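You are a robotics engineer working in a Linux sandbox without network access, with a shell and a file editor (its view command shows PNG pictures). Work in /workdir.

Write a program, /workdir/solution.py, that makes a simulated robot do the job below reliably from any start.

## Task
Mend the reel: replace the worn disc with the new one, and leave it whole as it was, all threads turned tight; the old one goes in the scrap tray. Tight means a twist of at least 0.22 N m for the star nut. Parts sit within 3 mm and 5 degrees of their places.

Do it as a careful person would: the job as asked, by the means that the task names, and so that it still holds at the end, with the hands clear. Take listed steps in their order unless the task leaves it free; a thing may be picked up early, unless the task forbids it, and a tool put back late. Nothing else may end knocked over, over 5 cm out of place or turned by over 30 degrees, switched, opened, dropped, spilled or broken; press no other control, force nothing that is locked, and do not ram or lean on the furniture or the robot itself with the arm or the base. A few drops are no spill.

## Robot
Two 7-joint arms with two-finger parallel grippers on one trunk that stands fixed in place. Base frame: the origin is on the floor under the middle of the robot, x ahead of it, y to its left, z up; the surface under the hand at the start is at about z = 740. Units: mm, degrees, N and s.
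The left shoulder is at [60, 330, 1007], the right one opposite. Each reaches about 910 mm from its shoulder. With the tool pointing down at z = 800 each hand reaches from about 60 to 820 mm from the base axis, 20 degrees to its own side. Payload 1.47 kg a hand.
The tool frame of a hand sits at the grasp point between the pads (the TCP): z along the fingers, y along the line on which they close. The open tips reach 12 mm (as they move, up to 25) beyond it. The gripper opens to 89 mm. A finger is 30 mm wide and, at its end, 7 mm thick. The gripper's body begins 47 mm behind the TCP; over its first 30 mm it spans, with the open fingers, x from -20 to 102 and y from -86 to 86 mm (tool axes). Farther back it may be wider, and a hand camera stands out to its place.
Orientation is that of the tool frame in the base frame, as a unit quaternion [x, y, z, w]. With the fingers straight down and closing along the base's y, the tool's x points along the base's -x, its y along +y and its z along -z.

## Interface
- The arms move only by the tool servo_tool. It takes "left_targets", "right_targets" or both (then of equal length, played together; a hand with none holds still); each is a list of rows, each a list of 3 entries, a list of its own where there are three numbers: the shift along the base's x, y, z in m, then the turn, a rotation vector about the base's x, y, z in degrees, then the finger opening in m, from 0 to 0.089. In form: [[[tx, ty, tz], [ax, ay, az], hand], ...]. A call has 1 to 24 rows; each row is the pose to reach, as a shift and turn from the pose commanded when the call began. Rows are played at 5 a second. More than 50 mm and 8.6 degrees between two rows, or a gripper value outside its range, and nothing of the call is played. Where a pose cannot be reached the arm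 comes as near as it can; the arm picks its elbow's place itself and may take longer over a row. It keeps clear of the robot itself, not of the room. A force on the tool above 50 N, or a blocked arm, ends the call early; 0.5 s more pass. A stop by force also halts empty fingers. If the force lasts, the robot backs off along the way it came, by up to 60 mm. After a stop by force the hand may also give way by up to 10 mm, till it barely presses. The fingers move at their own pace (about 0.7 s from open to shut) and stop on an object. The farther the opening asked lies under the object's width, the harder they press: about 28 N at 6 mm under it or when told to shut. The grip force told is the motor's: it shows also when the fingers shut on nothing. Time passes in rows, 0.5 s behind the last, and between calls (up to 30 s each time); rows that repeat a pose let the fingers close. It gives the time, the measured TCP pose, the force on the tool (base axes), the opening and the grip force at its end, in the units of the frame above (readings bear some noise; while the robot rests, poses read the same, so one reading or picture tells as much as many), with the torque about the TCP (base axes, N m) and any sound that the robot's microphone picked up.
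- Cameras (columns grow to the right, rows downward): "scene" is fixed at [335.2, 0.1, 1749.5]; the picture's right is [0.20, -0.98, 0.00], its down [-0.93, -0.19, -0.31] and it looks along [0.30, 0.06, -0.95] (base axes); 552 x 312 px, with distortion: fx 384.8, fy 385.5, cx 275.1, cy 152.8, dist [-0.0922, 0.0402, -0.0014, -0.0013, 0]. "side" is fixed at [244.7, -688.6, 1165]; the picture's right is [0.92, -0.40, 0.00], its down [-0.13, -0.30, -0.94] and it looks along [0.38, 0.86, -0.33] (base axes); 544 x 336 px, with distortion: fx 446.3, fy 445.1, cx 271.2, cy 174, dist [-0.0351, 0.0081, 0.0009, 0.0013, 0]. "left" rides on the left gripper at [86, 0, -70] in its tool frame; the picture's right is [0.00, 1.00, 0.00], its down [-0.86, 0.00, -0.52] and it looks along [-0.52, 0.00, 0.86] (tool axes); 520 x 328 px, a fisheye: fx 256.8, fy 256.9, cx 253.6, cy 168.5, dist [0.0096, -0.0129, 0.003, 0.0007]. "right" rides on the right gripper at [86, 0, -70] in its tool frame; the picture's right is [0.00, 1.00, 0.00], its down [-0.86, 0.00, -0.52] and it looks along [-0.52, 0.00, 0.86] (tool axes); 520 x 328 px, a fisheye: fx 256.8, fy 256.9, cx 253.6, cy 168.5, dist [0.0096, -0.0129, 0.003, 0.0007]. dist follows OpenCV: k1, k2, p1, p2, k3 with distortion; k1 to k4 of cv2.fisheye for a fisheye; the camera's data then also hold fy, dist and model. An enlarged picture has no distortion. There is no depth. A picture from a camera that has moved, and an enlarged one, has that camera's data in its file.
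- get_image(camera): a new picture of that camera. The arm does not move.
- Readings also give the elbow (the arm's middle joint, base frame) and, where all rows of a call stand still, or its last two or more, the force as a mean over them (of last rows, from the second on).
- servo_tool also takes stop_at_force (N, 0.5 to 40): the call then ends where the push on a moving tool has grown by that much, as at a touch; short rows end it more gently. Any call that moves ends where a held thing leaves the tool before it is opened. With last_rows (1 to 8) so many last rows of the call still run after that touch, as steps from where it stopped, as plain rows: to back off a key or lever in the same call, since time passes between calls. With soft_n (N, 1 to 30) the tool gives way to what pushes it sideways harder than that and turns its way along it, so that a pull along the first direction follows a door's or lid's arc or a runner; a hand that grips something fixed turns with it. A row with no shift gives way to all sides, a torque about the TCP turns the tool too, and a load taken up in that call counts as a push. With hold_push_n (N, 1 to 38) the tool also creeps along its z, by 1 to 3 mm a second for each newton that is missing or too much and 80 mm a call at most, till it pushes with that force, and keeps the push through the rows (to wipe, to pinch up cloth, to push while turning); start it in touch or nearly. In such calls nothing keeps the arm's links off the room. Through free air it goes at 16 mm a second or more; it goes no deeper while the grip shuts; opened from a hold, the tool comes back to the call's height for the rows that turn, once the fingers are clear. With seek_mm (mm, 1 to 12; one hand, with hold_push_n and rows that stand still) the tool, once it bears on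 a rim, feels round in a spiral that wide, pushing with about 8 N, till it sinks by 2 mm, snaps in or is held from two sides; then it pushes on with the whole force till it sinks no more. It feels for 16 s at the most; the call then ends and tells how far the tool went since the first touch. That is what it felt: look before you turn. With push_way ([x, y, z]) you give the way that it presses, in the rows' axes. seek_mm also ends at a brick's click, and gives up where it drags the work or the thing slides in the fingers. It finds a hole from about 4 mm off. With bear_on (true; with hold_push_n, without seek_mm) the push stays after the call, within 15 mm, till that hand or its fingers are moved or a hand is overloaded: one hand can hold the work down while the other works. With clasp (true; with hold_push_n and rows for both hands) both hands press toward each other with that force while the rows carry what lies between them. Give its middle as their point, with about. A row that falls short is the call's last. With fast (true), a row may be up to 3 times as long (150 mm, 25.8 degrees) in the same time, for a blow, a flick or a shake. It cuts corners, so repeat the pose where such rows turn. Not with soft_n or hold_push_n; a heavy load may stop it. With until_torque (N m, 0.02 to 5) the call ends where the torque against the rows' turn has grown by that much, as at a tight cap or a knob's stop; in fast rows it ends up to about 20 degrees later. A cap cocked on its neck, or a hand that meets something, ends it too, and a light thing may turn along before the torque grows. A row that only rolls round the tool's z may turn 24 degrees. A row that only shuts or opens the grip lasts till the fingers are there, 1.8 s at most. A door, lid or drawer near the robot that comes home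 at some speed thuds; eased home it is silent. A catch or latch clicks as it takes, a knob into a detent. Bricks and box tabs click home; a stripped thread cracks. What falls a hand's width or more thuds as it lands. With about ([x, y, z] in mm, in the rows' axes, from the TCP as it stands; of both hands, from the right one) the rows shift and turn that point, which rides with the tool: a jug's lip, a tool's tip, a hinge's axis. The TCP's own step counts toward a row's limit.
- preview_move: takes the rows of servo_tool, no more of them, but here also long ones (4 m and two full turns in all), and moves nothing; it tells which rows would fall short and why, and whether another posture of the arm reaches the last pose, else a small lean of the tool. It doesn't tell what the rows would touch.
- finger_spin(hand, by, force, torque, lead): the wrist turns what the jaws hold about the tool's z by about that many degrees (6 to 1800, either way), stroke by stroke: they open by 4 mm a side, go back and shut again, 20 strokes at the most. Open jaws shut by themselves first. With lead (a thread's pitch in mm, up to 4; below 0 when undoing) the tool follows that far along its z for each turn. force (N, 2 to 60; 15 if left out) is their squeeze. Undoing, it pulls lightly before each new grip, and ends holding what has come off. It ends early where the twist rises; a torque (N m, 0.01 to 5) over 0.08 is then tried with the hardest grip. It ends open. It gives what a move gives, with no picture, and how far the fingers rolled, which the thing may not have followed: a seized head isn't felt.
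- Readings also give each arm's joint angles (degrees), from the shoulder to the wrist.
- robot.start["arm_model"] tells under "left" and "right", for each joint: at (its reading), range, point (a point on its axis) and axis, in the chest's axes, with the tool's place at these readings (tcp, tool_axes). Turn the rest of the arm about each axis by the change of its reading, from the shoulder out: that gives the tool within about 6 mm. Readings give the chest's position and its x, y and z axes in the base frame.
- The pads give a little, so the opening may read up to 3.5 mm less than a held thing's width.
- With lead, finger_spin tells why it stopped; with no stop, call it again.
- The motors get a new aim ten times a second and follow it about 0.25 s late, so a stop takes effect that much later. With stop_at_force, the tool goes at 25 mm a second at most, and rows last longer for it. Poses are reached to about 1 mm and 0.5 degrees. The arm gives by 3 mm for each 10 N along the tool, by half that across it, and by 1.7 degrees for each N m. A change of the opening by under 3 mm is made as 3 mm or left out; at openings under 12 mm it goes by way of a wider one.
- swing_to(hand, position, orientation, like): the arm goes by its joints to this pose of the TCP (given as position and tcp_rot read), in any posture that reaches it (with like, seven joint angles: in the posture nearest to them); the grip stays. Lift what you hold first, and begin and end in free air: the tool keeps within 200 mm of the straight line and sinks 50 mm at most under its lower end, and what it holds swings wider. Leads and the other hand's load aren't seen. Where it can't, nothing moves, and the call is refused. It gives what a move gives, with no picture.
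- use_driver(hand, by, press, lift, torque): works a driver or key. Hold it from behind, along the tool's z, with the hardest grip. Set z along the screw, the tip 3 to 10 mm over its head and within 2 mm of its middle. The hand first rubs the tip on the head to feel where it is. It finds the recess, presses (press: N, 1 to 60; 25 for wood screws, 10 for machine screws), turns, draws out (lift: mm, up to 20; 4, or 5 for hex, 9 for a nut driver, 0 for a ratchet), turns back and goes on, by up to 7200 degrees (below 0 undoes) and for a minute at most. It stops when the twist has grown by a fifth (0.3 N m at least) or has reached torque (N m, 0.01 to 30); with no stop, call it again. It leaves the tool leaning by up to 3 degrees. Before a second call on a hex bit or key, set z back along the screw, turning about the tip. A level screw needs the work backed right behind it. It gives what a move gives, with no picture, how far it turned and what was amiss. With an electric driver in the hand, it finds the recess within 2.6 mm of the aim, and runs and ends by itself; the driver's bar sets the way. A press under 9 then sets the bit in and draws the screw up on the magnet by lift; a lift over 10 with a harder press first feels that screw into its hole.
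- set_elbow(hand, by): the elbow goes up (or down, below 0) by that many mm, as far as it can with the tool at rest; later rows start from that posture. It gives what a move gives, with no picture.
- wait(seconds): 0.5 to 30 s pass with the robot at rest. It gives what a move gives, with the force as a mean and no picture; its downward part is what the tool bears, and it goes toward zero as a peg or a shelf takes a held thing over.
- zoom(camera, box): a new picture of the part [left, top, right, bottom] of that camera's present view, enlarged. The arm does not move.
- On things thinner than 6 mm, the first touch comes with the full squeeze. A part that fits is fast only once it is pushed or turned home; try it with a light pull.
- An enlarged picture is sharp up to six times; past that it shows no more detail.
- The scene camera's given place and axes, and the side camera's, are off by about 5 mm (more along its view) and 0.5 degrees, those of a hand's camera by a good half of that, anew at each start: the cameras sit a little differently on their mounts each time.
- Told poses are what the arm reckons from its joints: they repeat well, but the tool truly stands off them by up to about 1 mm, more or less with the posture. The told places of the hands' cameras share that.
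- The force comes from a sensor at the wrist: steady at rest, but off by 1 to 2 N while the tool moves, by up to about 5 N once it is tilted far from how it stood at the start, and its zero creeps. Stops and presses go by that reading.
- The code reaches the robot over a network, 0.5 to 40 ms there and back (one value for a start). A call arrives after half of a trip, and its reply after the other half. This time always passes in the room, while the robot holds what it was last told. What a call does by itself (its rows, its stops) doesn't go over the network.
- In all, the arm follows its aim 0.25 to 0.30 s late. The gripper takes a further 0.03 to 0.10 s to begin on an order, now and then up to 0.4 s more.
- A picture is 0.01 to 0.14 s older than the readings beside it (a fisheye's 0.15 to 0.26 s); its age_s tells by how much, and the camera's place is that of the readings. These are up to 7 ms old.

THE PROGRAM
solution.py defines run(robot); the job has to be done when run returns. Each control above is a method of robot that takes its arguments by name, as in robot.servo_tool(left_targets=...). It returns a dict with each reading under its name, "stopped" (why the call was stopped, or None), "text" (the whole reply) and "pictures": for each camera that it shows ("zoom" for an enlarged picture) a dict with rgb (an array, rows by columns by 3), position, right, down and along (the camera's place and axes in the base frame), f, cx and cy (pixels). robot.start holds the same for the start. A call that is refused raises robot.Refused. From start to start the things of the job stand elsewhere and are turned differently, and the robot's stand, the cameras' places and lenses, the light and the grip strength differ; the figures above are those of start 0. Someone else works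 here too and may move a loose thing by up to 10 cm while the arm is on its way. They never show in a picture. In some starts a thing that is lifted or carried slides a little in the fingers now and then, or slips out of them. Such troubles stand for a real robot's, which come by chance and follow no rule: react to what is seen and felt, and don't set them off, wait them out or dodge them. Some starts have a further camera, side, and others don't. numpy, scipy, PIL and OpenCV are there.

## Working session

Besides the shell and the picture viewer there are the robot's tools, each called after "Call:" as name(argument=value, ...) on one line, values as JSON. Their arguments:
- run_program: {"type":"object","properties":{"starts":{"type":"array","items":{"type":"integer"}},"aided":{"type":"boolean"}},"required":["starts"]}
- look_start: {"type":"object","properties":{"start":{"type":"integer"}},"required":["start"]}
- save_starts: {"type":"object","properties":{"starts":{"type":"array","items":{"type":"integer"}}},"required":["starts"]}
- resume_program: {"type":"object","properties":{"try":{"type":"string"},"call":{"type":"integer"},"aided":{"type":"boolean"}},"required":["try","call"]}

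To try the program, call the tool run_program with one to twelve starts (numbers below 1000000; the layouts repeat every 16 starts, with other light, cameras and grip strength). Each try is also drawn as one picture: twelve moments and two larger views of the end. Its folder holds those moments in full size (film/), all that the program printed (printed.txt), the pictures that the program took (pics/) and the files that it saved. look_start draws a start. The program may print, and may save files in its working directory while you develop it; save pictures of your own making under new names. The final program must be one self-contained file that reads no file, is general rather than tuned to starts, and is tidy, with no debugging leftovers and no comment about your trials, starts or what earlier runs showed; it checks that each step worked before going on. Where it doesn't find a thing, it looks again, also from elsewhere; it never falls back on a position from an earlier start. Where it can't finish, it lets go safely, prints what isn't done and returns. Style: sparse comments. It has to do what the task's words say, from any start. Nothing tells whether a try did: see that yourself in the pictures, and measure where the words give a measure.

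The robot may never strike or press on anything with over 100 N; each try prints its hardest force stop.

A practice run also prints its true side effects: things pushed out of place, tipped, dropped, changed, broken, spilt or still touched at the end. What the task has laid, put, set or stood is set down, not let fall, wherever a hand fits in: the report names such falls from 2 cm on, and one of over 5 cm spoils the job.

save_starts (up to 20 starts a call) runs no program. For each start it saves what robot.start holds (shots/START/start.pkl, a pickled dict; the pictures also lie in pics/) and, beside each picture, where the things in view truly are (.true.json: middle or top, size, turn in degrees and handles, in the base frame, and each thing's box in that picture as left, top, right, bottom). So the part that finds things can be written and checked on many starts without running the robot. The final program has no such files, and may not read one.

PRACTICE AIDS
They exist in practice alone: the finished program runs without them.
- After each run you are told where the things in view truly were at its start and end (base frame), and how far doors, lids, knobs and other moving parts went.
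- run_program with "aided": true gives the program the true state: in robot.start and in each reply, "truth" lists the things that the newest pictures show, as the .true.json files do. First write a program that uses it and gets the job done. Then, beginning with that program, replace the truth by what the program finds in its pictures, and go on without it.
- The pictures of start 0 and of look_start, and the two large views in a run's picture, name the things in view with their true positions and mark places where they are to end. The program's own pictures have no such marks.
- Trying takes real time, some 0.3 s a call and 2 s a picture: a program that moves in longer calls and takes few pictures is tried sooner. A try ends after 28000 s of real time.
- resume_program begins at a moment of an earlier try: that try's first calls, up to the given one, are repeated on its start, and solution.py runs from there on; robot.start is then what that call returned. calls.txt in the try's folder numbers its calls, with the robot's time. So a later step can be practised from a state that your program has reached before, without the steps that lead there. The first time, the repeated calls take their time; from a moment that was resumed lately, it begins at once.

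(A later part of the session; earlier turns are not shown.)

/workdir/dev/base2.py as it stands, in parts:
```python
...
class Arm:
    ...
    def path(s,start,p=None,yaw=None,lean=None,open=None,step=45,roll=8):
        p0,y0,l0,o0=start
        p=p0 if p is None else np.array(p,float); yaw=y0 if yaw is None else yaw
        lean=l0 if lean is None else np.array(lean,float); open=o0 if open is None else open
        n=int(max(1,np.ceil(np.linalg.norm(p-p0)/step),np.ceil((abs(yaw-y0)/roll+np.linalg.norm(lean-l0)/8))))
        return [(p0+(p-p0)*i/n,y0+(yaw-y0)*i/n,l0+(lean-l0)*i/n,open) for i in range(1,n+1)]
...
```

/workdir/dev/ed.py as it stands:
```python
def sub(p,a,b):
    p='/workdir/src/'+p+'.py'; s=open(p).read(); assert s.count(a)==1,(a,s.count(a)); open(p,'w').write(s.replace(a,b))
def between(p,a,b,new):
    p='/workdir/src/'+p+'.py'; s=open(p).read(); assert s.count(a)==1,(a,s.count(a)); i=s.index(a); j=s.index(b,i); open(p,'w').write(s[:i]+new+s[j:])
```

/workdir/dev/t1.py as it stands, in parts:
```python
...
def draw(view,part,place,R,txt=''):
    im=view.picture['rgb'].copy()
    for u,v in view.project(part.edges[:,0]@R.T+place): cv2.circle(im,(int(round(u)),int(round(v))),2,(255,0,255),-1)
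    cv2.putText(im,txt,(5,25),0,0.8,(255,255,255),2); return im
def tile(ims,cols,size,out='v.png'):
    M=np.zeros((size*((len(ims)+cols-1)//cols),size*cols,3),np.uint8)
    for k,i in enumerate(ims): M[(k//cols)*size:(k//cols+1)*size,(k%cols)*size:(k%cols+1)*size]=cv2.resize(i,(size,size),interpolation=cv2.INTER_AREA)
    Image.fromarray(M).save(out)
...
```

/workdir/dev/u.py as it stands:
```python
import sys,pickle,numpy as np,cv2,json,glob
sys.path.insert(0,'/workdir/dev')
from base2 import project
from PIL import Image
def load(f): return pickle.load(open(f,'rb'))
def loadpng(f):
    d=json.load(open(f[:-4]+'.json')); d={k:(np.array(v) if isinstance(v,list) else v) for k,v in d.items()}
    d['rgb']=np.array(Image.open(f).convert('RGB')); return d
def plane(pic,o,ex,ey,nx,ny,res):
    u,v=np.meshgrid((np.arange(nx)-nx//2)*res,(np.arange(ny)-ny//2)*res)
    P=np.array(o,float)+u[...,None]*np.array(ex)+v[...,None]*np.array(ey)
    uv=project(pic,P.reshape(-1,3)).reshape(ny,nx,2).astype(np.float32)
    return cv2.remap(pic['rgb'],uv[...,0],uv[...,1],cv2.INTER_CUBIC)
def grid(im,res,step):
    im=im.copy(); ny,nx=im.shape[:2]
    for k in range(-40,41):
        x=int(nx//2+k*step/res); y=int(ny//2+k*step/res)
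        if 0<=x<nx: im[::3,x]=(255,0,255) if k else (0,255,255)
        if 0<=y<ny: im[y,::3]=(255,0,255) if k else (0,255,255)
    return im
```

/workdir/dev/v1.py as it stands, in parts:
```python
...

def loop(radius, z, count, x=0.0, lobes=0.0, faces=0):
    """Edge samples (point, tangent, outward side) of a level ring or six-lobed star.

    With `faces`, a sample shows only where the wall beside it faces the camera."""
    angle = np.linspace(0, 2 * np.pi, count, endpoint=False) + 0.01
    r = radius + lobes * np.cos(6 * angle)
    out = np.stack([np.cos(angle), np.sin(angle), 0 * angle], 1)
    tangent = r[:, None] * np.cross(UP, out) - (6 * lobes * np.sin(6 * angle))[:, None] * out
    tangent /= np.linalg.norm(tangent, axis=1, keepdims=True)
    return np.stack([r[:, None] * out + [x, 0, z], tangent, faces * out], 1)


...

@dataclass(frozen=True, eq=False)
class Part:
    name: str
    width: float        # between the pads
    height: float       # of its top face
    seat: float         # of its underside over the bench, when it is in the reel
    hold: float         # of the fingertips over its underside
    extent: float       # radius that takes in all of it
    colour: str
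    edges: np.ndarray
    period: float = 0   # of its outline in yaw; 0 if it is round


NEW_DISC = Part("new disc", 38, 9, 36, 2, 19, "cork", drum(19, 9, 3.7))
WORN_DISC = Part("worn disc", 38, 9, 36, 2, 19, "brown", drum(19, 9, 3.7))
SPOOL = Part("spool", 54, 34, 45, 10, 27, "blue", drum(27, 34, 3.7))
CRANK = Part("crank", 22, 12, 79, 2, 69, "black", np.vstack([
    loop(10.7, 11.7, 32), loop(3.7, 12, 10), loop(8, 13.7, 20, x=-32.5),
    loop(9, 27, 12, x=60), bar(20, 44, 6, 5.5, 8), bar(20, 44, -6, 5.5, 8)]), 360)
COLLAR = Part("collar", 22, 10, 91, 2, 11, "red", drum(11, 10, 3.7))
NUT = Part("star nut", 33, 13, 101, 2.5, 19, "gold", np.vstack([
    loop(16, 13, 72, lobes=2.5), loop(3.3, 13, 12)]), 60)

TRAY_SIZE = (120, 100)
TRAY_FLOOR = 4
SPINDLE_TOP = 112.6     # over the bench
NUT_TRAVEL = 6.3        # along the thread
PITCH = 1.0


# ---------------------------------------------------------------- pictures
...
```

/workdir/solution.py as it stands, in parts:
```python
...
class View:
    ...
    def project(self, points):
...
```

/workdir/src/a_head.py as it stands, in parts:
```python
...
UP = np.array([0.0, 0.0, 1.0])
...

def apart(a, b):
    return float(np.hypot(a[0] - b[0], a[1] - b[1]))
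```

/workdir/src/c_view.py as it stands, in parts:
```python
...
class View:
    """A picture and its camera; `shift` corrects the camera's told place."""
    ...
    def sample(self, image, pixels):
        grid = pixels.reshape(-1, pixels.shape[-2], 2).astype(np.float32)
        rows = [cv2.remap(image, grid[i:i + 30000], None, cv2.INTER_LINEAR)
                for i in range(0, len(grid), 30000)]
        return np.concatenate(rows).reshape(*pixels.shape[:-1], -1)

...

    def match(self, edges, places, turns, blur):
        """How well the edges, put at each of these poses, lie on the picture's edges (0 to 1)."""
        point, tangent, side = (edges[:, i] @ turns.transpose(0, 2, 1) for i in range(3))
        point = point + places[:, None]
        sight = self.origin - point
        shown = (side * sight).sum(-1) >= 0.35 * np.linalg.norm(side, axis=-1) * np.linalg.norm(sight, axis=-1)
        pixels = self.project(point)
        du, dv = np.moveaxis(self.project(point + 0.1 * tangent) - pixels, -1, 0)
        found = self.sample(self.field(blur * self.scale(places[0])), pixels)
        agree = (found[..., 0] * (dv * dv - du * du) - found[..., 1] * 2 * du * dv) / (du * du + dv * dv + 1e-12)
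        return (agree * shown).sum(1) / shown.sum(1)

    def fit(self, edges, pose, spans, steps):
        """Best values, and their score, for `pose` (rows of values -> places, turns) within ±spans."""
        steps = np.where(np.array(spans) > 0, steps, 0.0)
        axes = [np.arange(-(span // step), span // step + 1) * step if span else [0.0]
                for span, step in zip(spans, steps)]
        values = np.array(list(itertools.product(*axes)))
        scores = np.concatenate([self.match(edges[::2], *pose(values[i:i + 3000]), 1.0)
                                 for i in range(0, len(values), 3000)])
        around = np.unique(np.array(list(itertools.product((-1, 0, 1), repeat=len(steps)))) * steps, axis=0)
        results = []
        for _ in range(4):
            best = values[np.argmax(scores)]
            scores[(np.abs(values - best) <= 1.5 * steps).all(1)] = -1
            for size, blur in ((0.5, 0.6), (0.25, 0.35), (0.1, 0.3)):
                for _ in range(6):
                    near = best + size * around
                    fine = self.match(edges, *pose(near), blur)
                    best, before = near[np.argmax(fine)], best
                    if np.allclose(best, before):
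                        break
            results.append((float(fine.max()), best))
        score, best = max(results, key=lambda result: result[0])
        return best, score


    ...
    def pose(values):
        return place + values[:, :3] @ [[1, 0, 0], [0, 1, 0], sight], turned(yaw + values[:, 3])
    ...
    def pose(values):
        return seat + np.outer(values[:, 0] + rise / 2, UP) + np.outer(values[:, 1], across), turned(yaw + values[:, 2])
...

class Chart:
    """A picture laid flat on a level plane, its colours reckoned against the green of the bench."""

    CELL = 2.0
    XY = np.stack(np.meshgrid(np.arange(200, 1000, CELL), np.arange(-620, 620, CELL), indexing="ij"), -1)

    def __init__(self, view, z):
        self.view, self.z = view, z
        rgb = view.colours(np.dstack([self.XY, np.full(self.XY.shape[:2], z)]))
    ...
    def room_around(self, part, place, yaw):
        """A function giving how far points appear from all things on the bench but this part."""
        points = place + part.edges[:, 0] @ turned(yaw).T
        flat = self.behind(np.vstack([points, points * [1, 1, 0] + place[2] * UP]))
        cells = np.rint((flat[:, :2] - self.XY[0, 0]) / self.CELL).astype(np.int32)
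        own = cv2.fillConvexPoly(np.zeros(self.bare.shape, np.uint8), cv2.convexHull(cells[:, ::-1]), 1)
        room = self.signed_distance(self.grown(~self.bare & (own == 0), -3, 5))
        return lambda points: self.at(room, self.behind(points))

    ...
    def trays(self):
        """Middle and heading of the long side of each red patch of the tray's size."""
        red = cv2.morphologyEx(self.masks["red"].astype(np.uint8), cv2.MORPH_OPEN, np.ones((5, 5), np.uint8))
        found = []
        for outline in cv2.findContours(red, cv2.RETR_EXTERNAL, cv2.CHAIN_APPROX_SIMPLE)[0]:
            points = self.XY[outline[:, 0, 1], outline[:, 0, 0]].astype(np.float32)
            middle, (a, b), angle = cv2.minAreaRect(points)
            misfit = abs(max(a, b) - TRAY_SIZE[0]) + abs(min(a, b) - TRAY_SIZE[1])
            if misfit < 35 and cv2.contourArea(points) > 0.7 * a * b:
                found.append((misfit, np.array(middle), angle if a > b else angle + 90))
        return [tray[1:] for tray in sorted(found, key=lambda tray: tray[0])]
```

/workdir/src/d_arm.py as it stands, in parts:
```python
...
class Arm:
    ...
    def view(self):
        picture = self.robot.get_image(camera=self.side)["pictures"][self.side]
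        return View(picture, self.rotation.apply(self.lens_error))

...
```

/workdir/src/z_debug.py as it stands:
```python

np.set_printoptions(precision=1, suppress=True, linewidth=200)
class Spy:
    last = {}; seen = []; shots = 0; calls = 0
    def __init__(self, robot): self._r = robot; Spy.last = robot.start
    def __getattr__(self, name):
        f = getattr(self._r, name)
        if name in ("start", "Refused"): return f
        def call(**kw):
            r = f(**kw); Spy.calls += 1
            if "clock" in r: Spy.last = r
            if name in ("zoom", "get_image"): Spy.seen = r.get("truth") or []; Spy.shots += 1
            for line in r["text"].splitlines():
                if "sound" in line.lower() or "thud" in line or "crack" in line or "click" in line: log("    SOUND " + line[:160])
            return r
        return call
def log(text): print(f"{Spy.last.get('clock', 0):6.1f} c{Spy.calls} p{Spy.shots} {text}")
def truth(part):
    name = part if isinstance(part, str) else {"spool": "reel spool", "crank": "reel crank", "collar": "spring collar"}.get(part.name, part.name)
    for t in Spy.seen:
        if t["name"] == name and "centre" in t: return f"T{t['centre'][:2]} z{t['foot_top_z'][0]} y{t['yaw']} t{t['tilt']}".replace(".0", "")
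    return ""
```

View /tmp/m.png

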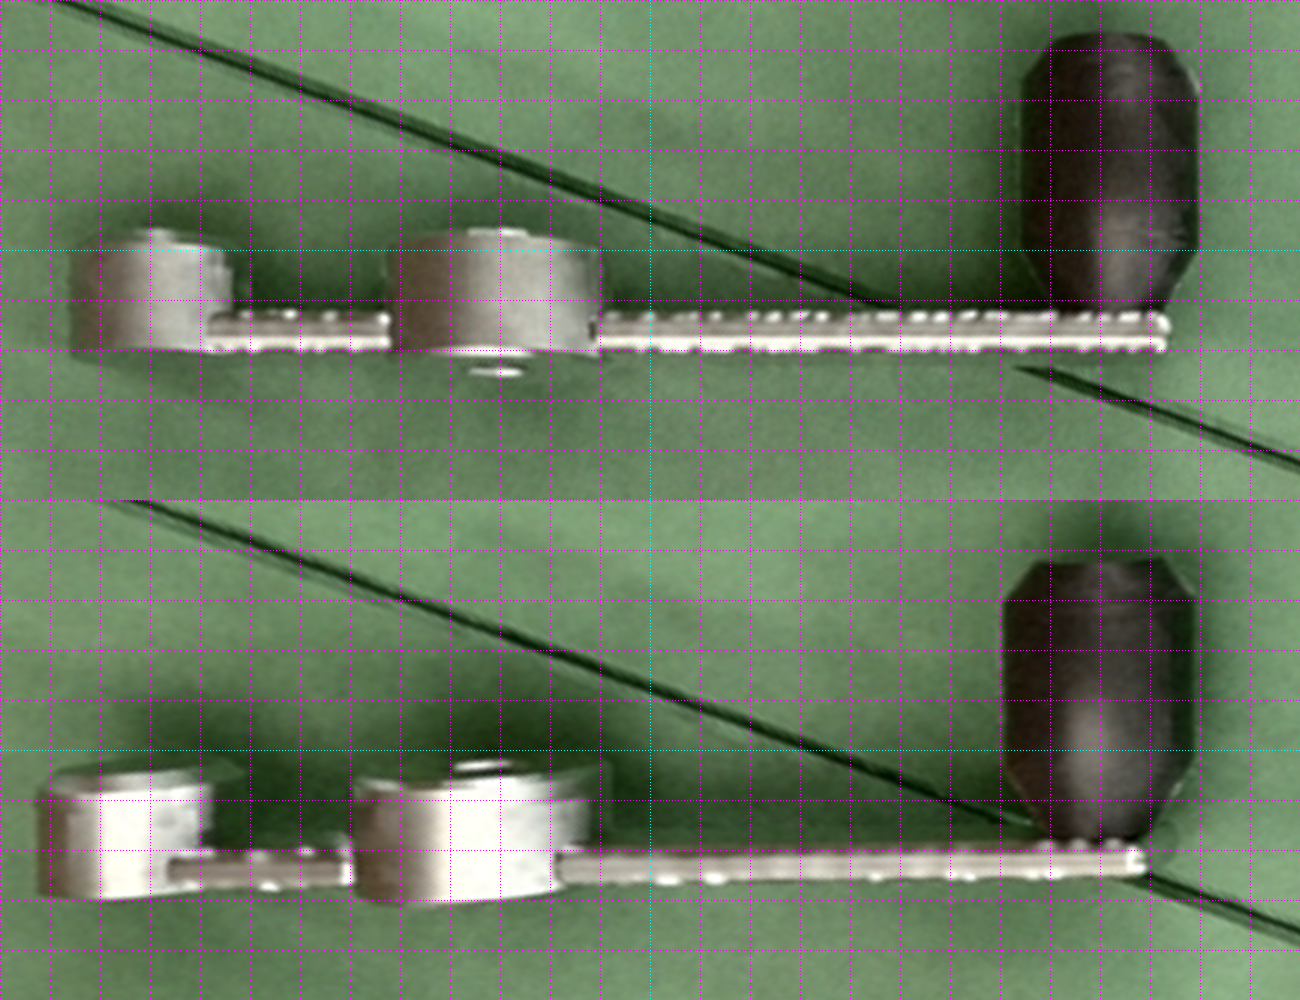

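```bash
cd /workdir && cp -r src src_v2 && cp solution.py dev/v2.py && cat dev/ed.py dev/build.py dev/t1.py && python3 - <<'EOF'
import sys; sys.path.insert(0,'dev')
from u import *
# spool profile from an oblique view
import glob
pic=loadpng('runs/013_start13/pics/122_zoom.png'); print(pic['position'])
d=pic['position']-np.array([590,150,802]); d[2]=0; d/=np.linalg.norm(d); ex=np.cross([0,0,1],d)
im=Image.fromarray(pic['rgb']).resize((1040,1040),Image.BICUBIC); im=np.array(im)
a=np.linspace(0,2*np.pi,90)
for r,z,c in ((27,819,(255,0,0)),(27,816,(255,0,255)),(27,788,(255,0,255)),(27,785,(255,0,0)),(24,788,(0,0,0))):
    P=np.stack([590+r*np.cos(a),150+r*np.sin(a),z+0*a],1); uv=project(pic,P); 
    if z==819: off=np.array([243,197.5])-project(pic,np.array([[590,150,819.]]))[0]; print(off)
    for p in (uv+off)*2+0.5: cv2.circle(im,(int(p[0]),int(p[1])),1,c,-1)
Image.fromarray(im[100:600,250:750]).resize((1000,1000)).save('/tmp/m.png')
EOF
```

```text
def sub(p,a,b):
    p='/workdir/src/'+p+'.py'; s=open(p).read(); assert s.count(a)==1,(a,s.count(a)); open(p,'w').write(s.replace(a,b))
def between(p,a,b,new):
    p='/workdir/src/'+p+'.py'; s=open(p).read(); assert s.count(a)==1,(a,s.count(a)); i=s.index(a); j=s.index(b,i); open(p,'w').write(s[:i]+new+s[j:])
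import sys
final='final' in sys.argv
s=''.join(open(f'/workdir/src/{f}.py').read() for f in ('a_head','b_parts','c_view','d_arm','e_job'))
if final: s=''.join(l for l in s.splitlines(True) if not l.rstrip().endswith('#DBG'))
else: s+=open('/workdir/src/z_debug.py').read()
open('/workdir/solution.py','w').write(s); compile(s,'solution.py','exec'); print(len(s.splitlines()),'lines')
from u import *
import time
exec(''.join(open(f'src/{f}.py').read() for f in ('a_head','b_parts','c_view')))
from PIL import ImageDraw
PN={'star nut':NUT,'spring collar':COLLAR,'reel crank':CRANK,'reel spool':SPOOL,'worn disc':WORN_DISC,'new disc':NEW_DISC}
def draw(view,part,place,R,txt=''):
    im=view.picture['rgb'].copy()
    for u,v in view.project(part.edges[:,0]@R.T+place): cv2.circle(im,(int(round(u)),int(round(v))),2,(255,0,255),-1)
    cv2.putText(im,txt,(5,25),0,0.8,(255,255,255),2); return im
def tile(ims,cols,size,out='v.png'):
    M=np.zeros((size*((len(ims)+cols-1)//cols),size*cols,3),np.uint8)
    for k,i in enumerate(ims): M[(k//cols)*size:(k//cols+1)*size,(k%cols)*size:(k%cols+1)*size]=cv2.resize(i,(size,size),interpolation=cv2.INTER_AREA)
    Image.fromarray(M).save(out)
if __name__=='__main__':
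  ims=[]
  for f in sorted(glob.glob('runs/006_start14/z*table*pkl')+glob.glob('runs/010*/z*_table*pkl')+glob.glob('runs/006*/z*cal*pkl')):
    d=load(f); v=View(d['pic']); name=f.split('table_')[1][:-4] if 'table' in f else 'star nut'
    part=PN[name]; P=d['P'].astype(float); P[2]=740 if 'table' in f else 841
    t=time.time(); pl,yaw,s=fit_level(v,part,P,9,*((-90,20) if part is CRANK else ()))
    other={n[:7]:round(fit_level(v,q,P,9)[2],2) for n,q in PN.items() if q is not part and q is not CRANK and n!='new disc'}
    print(f[5:],(pl-P).round(2),round(yaw,1),round(s,2),round(time.time()-t,2),other)
    ims.append(draw(v,part,pl,turned(yaw),'%.2f'%s))
  tile(ims,6,260)
[593.4  62.2 970.2]
[-15.92682666   8.90446709]
```

View /tmp/m.png

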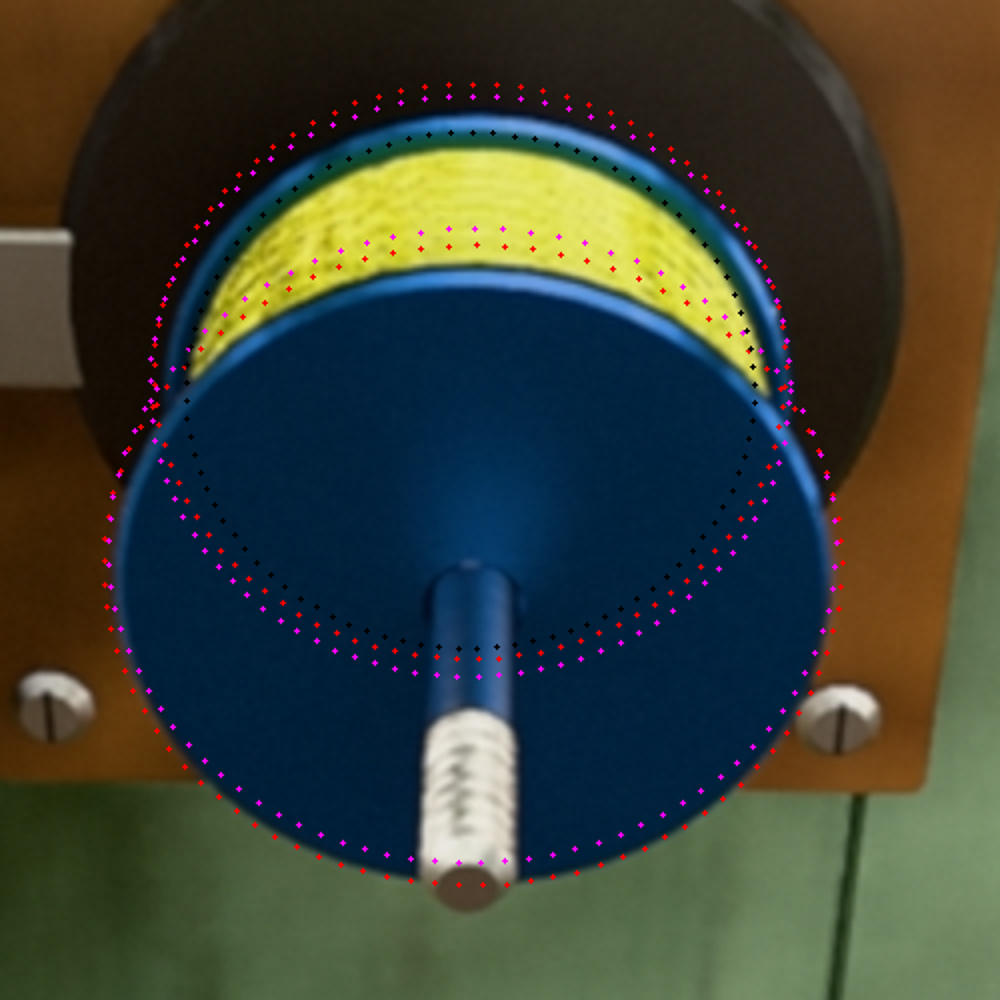

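```bash
cd /workdir && python3 - <<'EOF'
import sys; sys.path.insert(0,'dev')
from ed import *
between('b_parts','def loop(','@dataclass(frozen','''def samples(point, tangent, wall, face, radius=0.0):
    """Rows for points on an edge: place, direction, normals of the two faces that meet there, radius.

    A radius marks the outline of a round wall, which lies that far beside the point as seen."""
    return np.hstack([*np.broadcast_arrays(point, tangent, wall, face), np.full((len(point), 1), radius)])


def loop(radius, z, count, face, wall=1, x=0.0, lobes=0.0):
    angle = np.linspace(0, 2 * np.pi, count, endpoint=False) + 0.01
    r = radius + lobes * np.cos(6 * angle)
    out = np.stack([np.cos(angle), np.sin(angle), 0 * angle], 1)
    tangent = unit(r[:, None] * np.cross(UP, out) - (6 * lobes * np.sin(6 * angle))[:, None] * out)
    return samples(r[:, None] * out + [x, 0, z], tangent, wall * out, face * UP)


def sides(radius, low, high, x=0.0):
    line = np.linspace([x, 0, low], [x, 0, high], int((high - low) / 3) + 2)
    return np.vstack([samples(line, UP, 0, 0, side * radius) for side in (-1, 1)])


def bar(first, last, count):
    return np.vstack([samples(np.linspace([first, 6 * side, z], [last, 6 * side, z], count), [1, 0, 0], [0, side, 0], face * UP)
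                      for side in (-1, 1) for z, face in ((3.5, 1), (0.3, -1))])


def drum(radius, height, count=48, x=0.0, waist=0.0):
    return np.vstack([loop(radius - 0.3, height - 0.3, count, 1, x=x), loop(radius - 0.2, 0.7, count * 2 // 3, -1, x=x),
                      sides(radius - waist, 1.5 + waist, height - 1.5 - waist, x)])


def bore(height, radius=3.7):
    return np.vstack([loop(radius, height, 12, 1, wall=0), loop(radius, 0, 12, -1, wall=0)])


''')
between('b_parts','NEW_DISC = Part','TRAY_SIZE','''KNOB = np.array([60.5, 0, 19])
DISC_EDGES = np.vstack([drum(19, 9), bore(9)])
NEW_DISC = Part("new disc", 38, 9, 36, 2, 19, "cork", DISC_EDGES)
WORN_DISC = Part("worn disc", 38, 9, 36, 2, 19, "brown", DISC_EDGES)
SPOOL = Part("spool", 54, 34, 45, 10, 27, "blue", np.vstack([drum(27, 34, waist=2.5), bore(34)]))
CRANK = Part("crank", 22, 12, 79, 2, 69, "black", np.vstack([
    drum(11, 12, 32), bore(12), drum(8, 12, 20, x=-33.5), bar(16, 48, 10),
    loop(9, 28, 12, 1, wall=0, x=KNOB[0]), loop(6, 32, 8, 0, x=KNOB[0]), sides(9, 12, 27, KNOB[0])]), 360)
COLLAR = Part("collar", 22, 10, 91, 2, 11, "red", np.vstack([drum(11, 10), bore(10)]))
NUT = Part("star nut", 33, 13, 101, 2.5, 19, "gold", np.vstack([
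    loop(16, 13, 72, 1, lobes=2.5), loop(16, 0, 36, -1, lobes=2.5), bore(13, 3.3)]), 60)

''')
sub('b_parts','''    period: float = 0   # of its outline in yaw; 0 if it is round
''','''    period: float = 0   # of its outline in yaw; 0 if it is round

    @property
    def middle(self):
        return UP * self.height / 2

    @property
    def mark(self):
        """The point that bears its colour."""
        return KNOB if self.period == 360 else self.middle

    def turns(self):
        """All the ways in which it may lie, coarsely."""
        if self.period == 360:
            angles = itertools.product(range(0, 360, 4), (-24, -12, 0, 12, 24), range(0, 360, 30))
            return Rotation.from_euler("ZYX", list(angles), degrees=True).as_matrix()
        angles = [(way, lean, spin) for lean in range(0, 91, 10) for spin in range(0, int(self.period) or 1, 12)
                  for way in np.linspace(0, 360, 1 + int(30 * np.sin(np.radians(lean))), endpoint=False)]
        return Rotation.from_euler("ZYZ", angles, degrees=True).as_matrix()
''')
sub('a_head','''def apart(a, b):''','''def unit(vectors):
    return vectors / (np.linalg.norm(vectors, axis=-1, keepdims=True) + 1e-12)


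def apart(a, b):''')
between('c_view','    def match(self','    def fit(self','''    def trace(self, edges, places, turns):
        """Pixels of the edges at each of these poses, and the field's weights there: none where they are hidden."""
        point, tangent, wall, face = (edges[:, i:i + 3] @ turns.transpose(0, 2, 1) for i in (0, 3, 6, 9))
        point, radius = point + places[:, None], edges[:, 12]
        sight = unit(self.origin - point)
        shown = np.maximum((wall * sight).sum(-1), (face * sight).sum(-1)) > 0.35
        if radius.any():
            beside = np.cross(tangent, sight)
            shown |= (radius != 0) & (np.linalg.norm(beside, axis=-1) > 0.75)
            point = point + radius[:, None] * unit(beside)
        pixels = self.project(point)
        du, dv = np.moveaxis(unit(self.project(point + 0.1 * tangent) - pixels), -1, 0)
        weights = np.stack([dv * dv - du * du, -2 * du * dv], -1) * (shown / shown.sum(1, keepdims=True))[..., None]
        return pixels, weights

    def match(self, edges, places, turns, blur):
        """How well the edges, put at each of these poses, lie on the picture's edges (0 to 1)."""
        pixels, weights = self.trace(edges, places, turns)
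        return (self.sample(self.field(blur * self.scale(places[0])), pixels) * weights).sum((1, 2))

    def search(self, part, mark, span, count=6):
        """Rough places and turns of a part that lies anyhow, its mark within `span` of this point as seen."""
        turns, sight = part.turns(), unit(mark - self.origin)
        scale, steps = self.scale(mark), np.arange(-span, span + 1, 1.6)
        field = self.field(1.1 * scale)
        shifts = np.array(list(itertools.product(steps, steps)))
        marks = mark + shifts @ unit(np.cross(sight, self.axes[[1, 0]]))
        scores, places = [], []
        for depth in (0,) if part is CRANK else (-10, 0, 10):
            pixels, weights = self.trace(part.edges[::2], mark + depth * sight - turns @ part.mark, turns)
            pixels, weights = pixels.astype(np.float32), weights.astype(np.float32)
            for point, shift in zip(marks, self.project(marks) - self.project(mark)):
                scores.append(np.einsum("tnc,tnc->t", self.sample(field, pixels + shift.astype(np.float32)), weights))
                places.append(point + depth * unit(point - self.origin))
        scores, places, found = np.array(scores), np.array(places), []
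        for _ in range(count):
            i, j = np.unravel_index(np.argmax(scores), scores.shape)
            found.append((places[i] - turns[j] @ part.mark, turns[j]))
            alike = (turns[:, :, 2] @ turns[j, :, 2] > 0.93) & ((turns[:, :, 0] @ turns[j, :, 0] > 0.98) | (part is not CRANK))
            scores[np.ix_(np.linalg.norm(np.cross(places - places[i], sight), axis=1) < 6, alike)] = -1
        return found

''')
sub('c_view','''        scores = np.concatenate([self.match(edges[::2]''','''        edges = edges[self.trace(edges, *pose(values[::len(values) // 40 + 1]))[1].any((0, 2))]
        scores = np.concatenate([self.match(edges[::2]''')
sub('c_view','''class Chart:''','''def fit_anyhow(views, part, poses):
    """Place, turn and score of a part that lies anyhow: the best that these rough poses lead to in all views."""
    random = np.random.default_rng(0)
    results = []
    for place, turn in poses:
        for size, blur in np.repeat([(2.0, 1.2), (1.0, 0.8), (0.5, 0.5), (0.25, 0.35)], 5, axis=0):
            sight = unit(place - views[0].origin)
            shift, spin, depth = random.normal(size=(3, 150, 3)) * size * (random.random((3, 150, 3)) < 0.6)
            shift, spin = 0.6 * shift + 3 * depth[:, :1] * sight, spin * [1, 1, 1] / min(part.extent, 20)
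            shift[0] = spin[0] = 0
            turns = turn @ Rotation.from_rotvec(spin * ([1, 0.4, 0.3] if part is CRANK else 1)).as_matrix()
            places = place + (turn - turns) @ part.middle + shift
            scores = np.mean([view.match(part.edges, places, turns, blur) for view in views], axis=0)
            place, turn = places[np.argmax(scores)], turns[np.argmax(scores)]
        results.append((place, turn, float(scores.max())))
    return sorted(results, key=lambda result: -result[2])


class Chart:''')
sub('c_view','place + part.edges[:, 0] @','place + part.edges[:, :3] @')
EOF
sed -i 's/part.edges\[:,0\]@R.T/part.edges[:,:3]@R.T/' dev/t1.py
cat > dev/t8.py <<'EOF'
from t1 import *
from crop import *
ims=[]
for run,part,P,files in (('runs/013_start11',CRANK,(487,231,749),(146,163,179,194)),('runs/013_start4',WORN_DISC,(582,147,757),(153,159,186)),('runs/013_start2',CRANK,(601,122,759),(114,121))):
    if run.endswith('11'): P=np.array([471,274,749.])+46.5*np.array([np.cos(np.radians(-69)),np.sin(np.radians(-69)),0])
    for n in files:
        v=View(loadpng(f'{run}/pics/{n}_zoom.png')); t=time.time()
        h=v.search(part,np.array(P,float),9 if part is CRANK else 18); t1=time.time()-t
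        r=fit_anyhow([v],part,h); pl,R,s=r[0]
        print(run,n,(pl+R@part.middle).round(1),R[:,2].round(2),[round(x[2],2) for x in r],round(t1,1),round(time.time()-t,1))
        ims.append(draw(v,part,pl,R,'%.2f'%s))
tile(ims,5,310,'/tmp/m.png')
EOF
PYTHONPATH=dev python3 dev/t8.py
```

```text
Traceback (most recent call last):
  File "/workdir/dev/t8.py", line 1, in <module>
    from t1 import *
  File "/workdir/dev/t1.py", line 1, in <module>
    from u import *
  File "/workdir/dev/u.py", line 1, in <module>
    import sys,pickle,numpy as np,cv2,json,glob
ModuleNotFoundError: No module named 'cv2'
```

View /tmp/m.png

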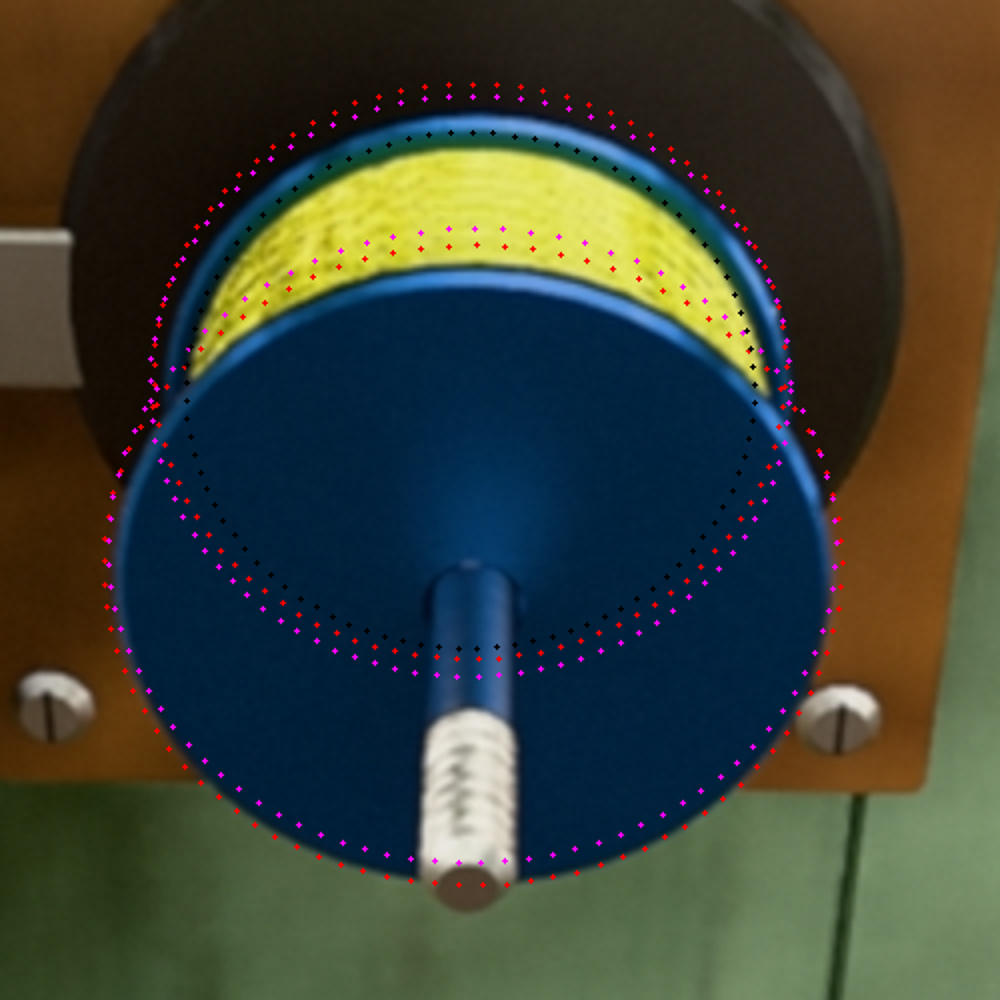

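```bash
cd /workdir && python3 dev/t8.py
```

```text
runs/013_start11 146 [455.5 286.9 753.5] [ 0.92  0.4  -0.02] [0.43, 0.36, 0.34, 0.33, 0.31, 0.29] 1.1 2.0
runs/013_start11 163 [460.2 298.1 742. ] [0.92 0.38 0.1 ] [0.47, 0.45, 0.41, 0.4, 0.39, 0.36] 1.2 2.1
runs/013_start11 179 [461.4 282.8 757.6] [0.92 0.38 0.1 ] [0.5, 0.5, 0.48, 0.46, 0.46, 0.45] 1.3 2.3
runs/013_start11 194 [457.3 288.  747.6] [0.93 0.37 0.01] [0.58, 0.57, 0.56, 0.51, 0.45, 0.44] 1.2 2.1
runs/013_start4 153 [583.3 146.  752.9] [-0.79 -0.01  0.61] [0.82, 0.82, 0.59, 0.56, 0.48, 0.4] 0.3 1.0
runs/013_start4 159 [576.8 146.8 760.2] [-0.76 -0.02  0.65] [0.81, 0.8, 0.8, 0.8, 0.71, 0.64] 0.3 0.8
runs/013_start4 186 [577.6 147.9 759. ] [-0.75 -0.01  0.66] [0.81, 0.81, 0.8, 0.66, 0.61, 0.52] 0.3 0.9
runs/013_start2 114 [537.2 116.  738.5] [-0.07  0.07 -1.  ] [0.65, 0.63, 0.61, 0.59, 0.59, 0.49] 1.3 2.2
runs/013_start2 121 [541.6 105.7 742.9] [0.06 0.03 1.  ] [0.51, 0.51, 0.49, 0.49, 0.37, 0.37] 1.2 2.1
```

View /tmp/m.png

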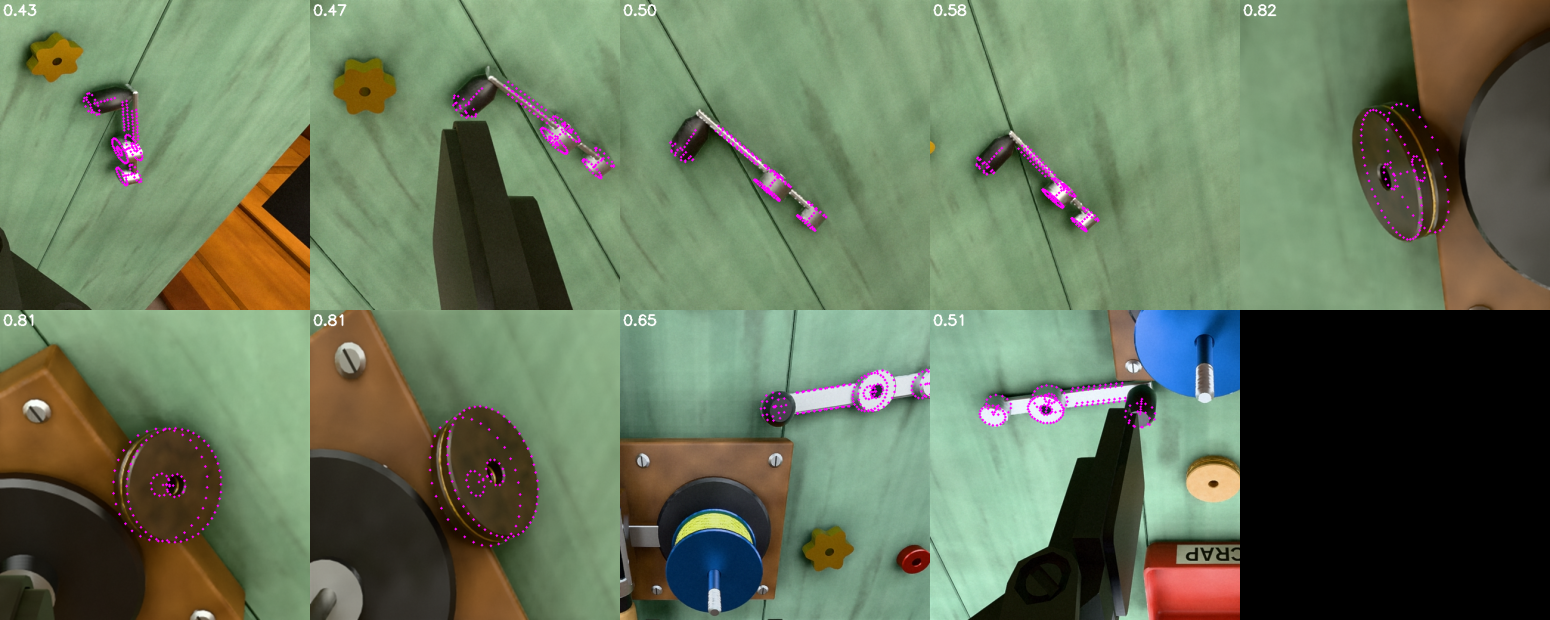

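```bash
cd /workdir && python3 - <<'EOF'
import sys; sys.path.insert(0,'dev')
from u import *
ims=[]
for f,P in (('runs/013_start13/pics/122_zoom.png',(590,150)),('runs/013_start4/pics/153_zoom.png',(640,150))):
    pic=loadpng(f); print(pic['position'])
    im=plane(pic,(P[0]+25,P[1],768),(1,0,0),(0,-1,0),750,700,0.25); ims.append(grid(im,0.25,10))
Image.fromarray(np.hstack(ims)).save('/tmp/m.png')
EOF
```

```text
[593.4  62.2 970.2]
[639.  236.9 969.6]
```

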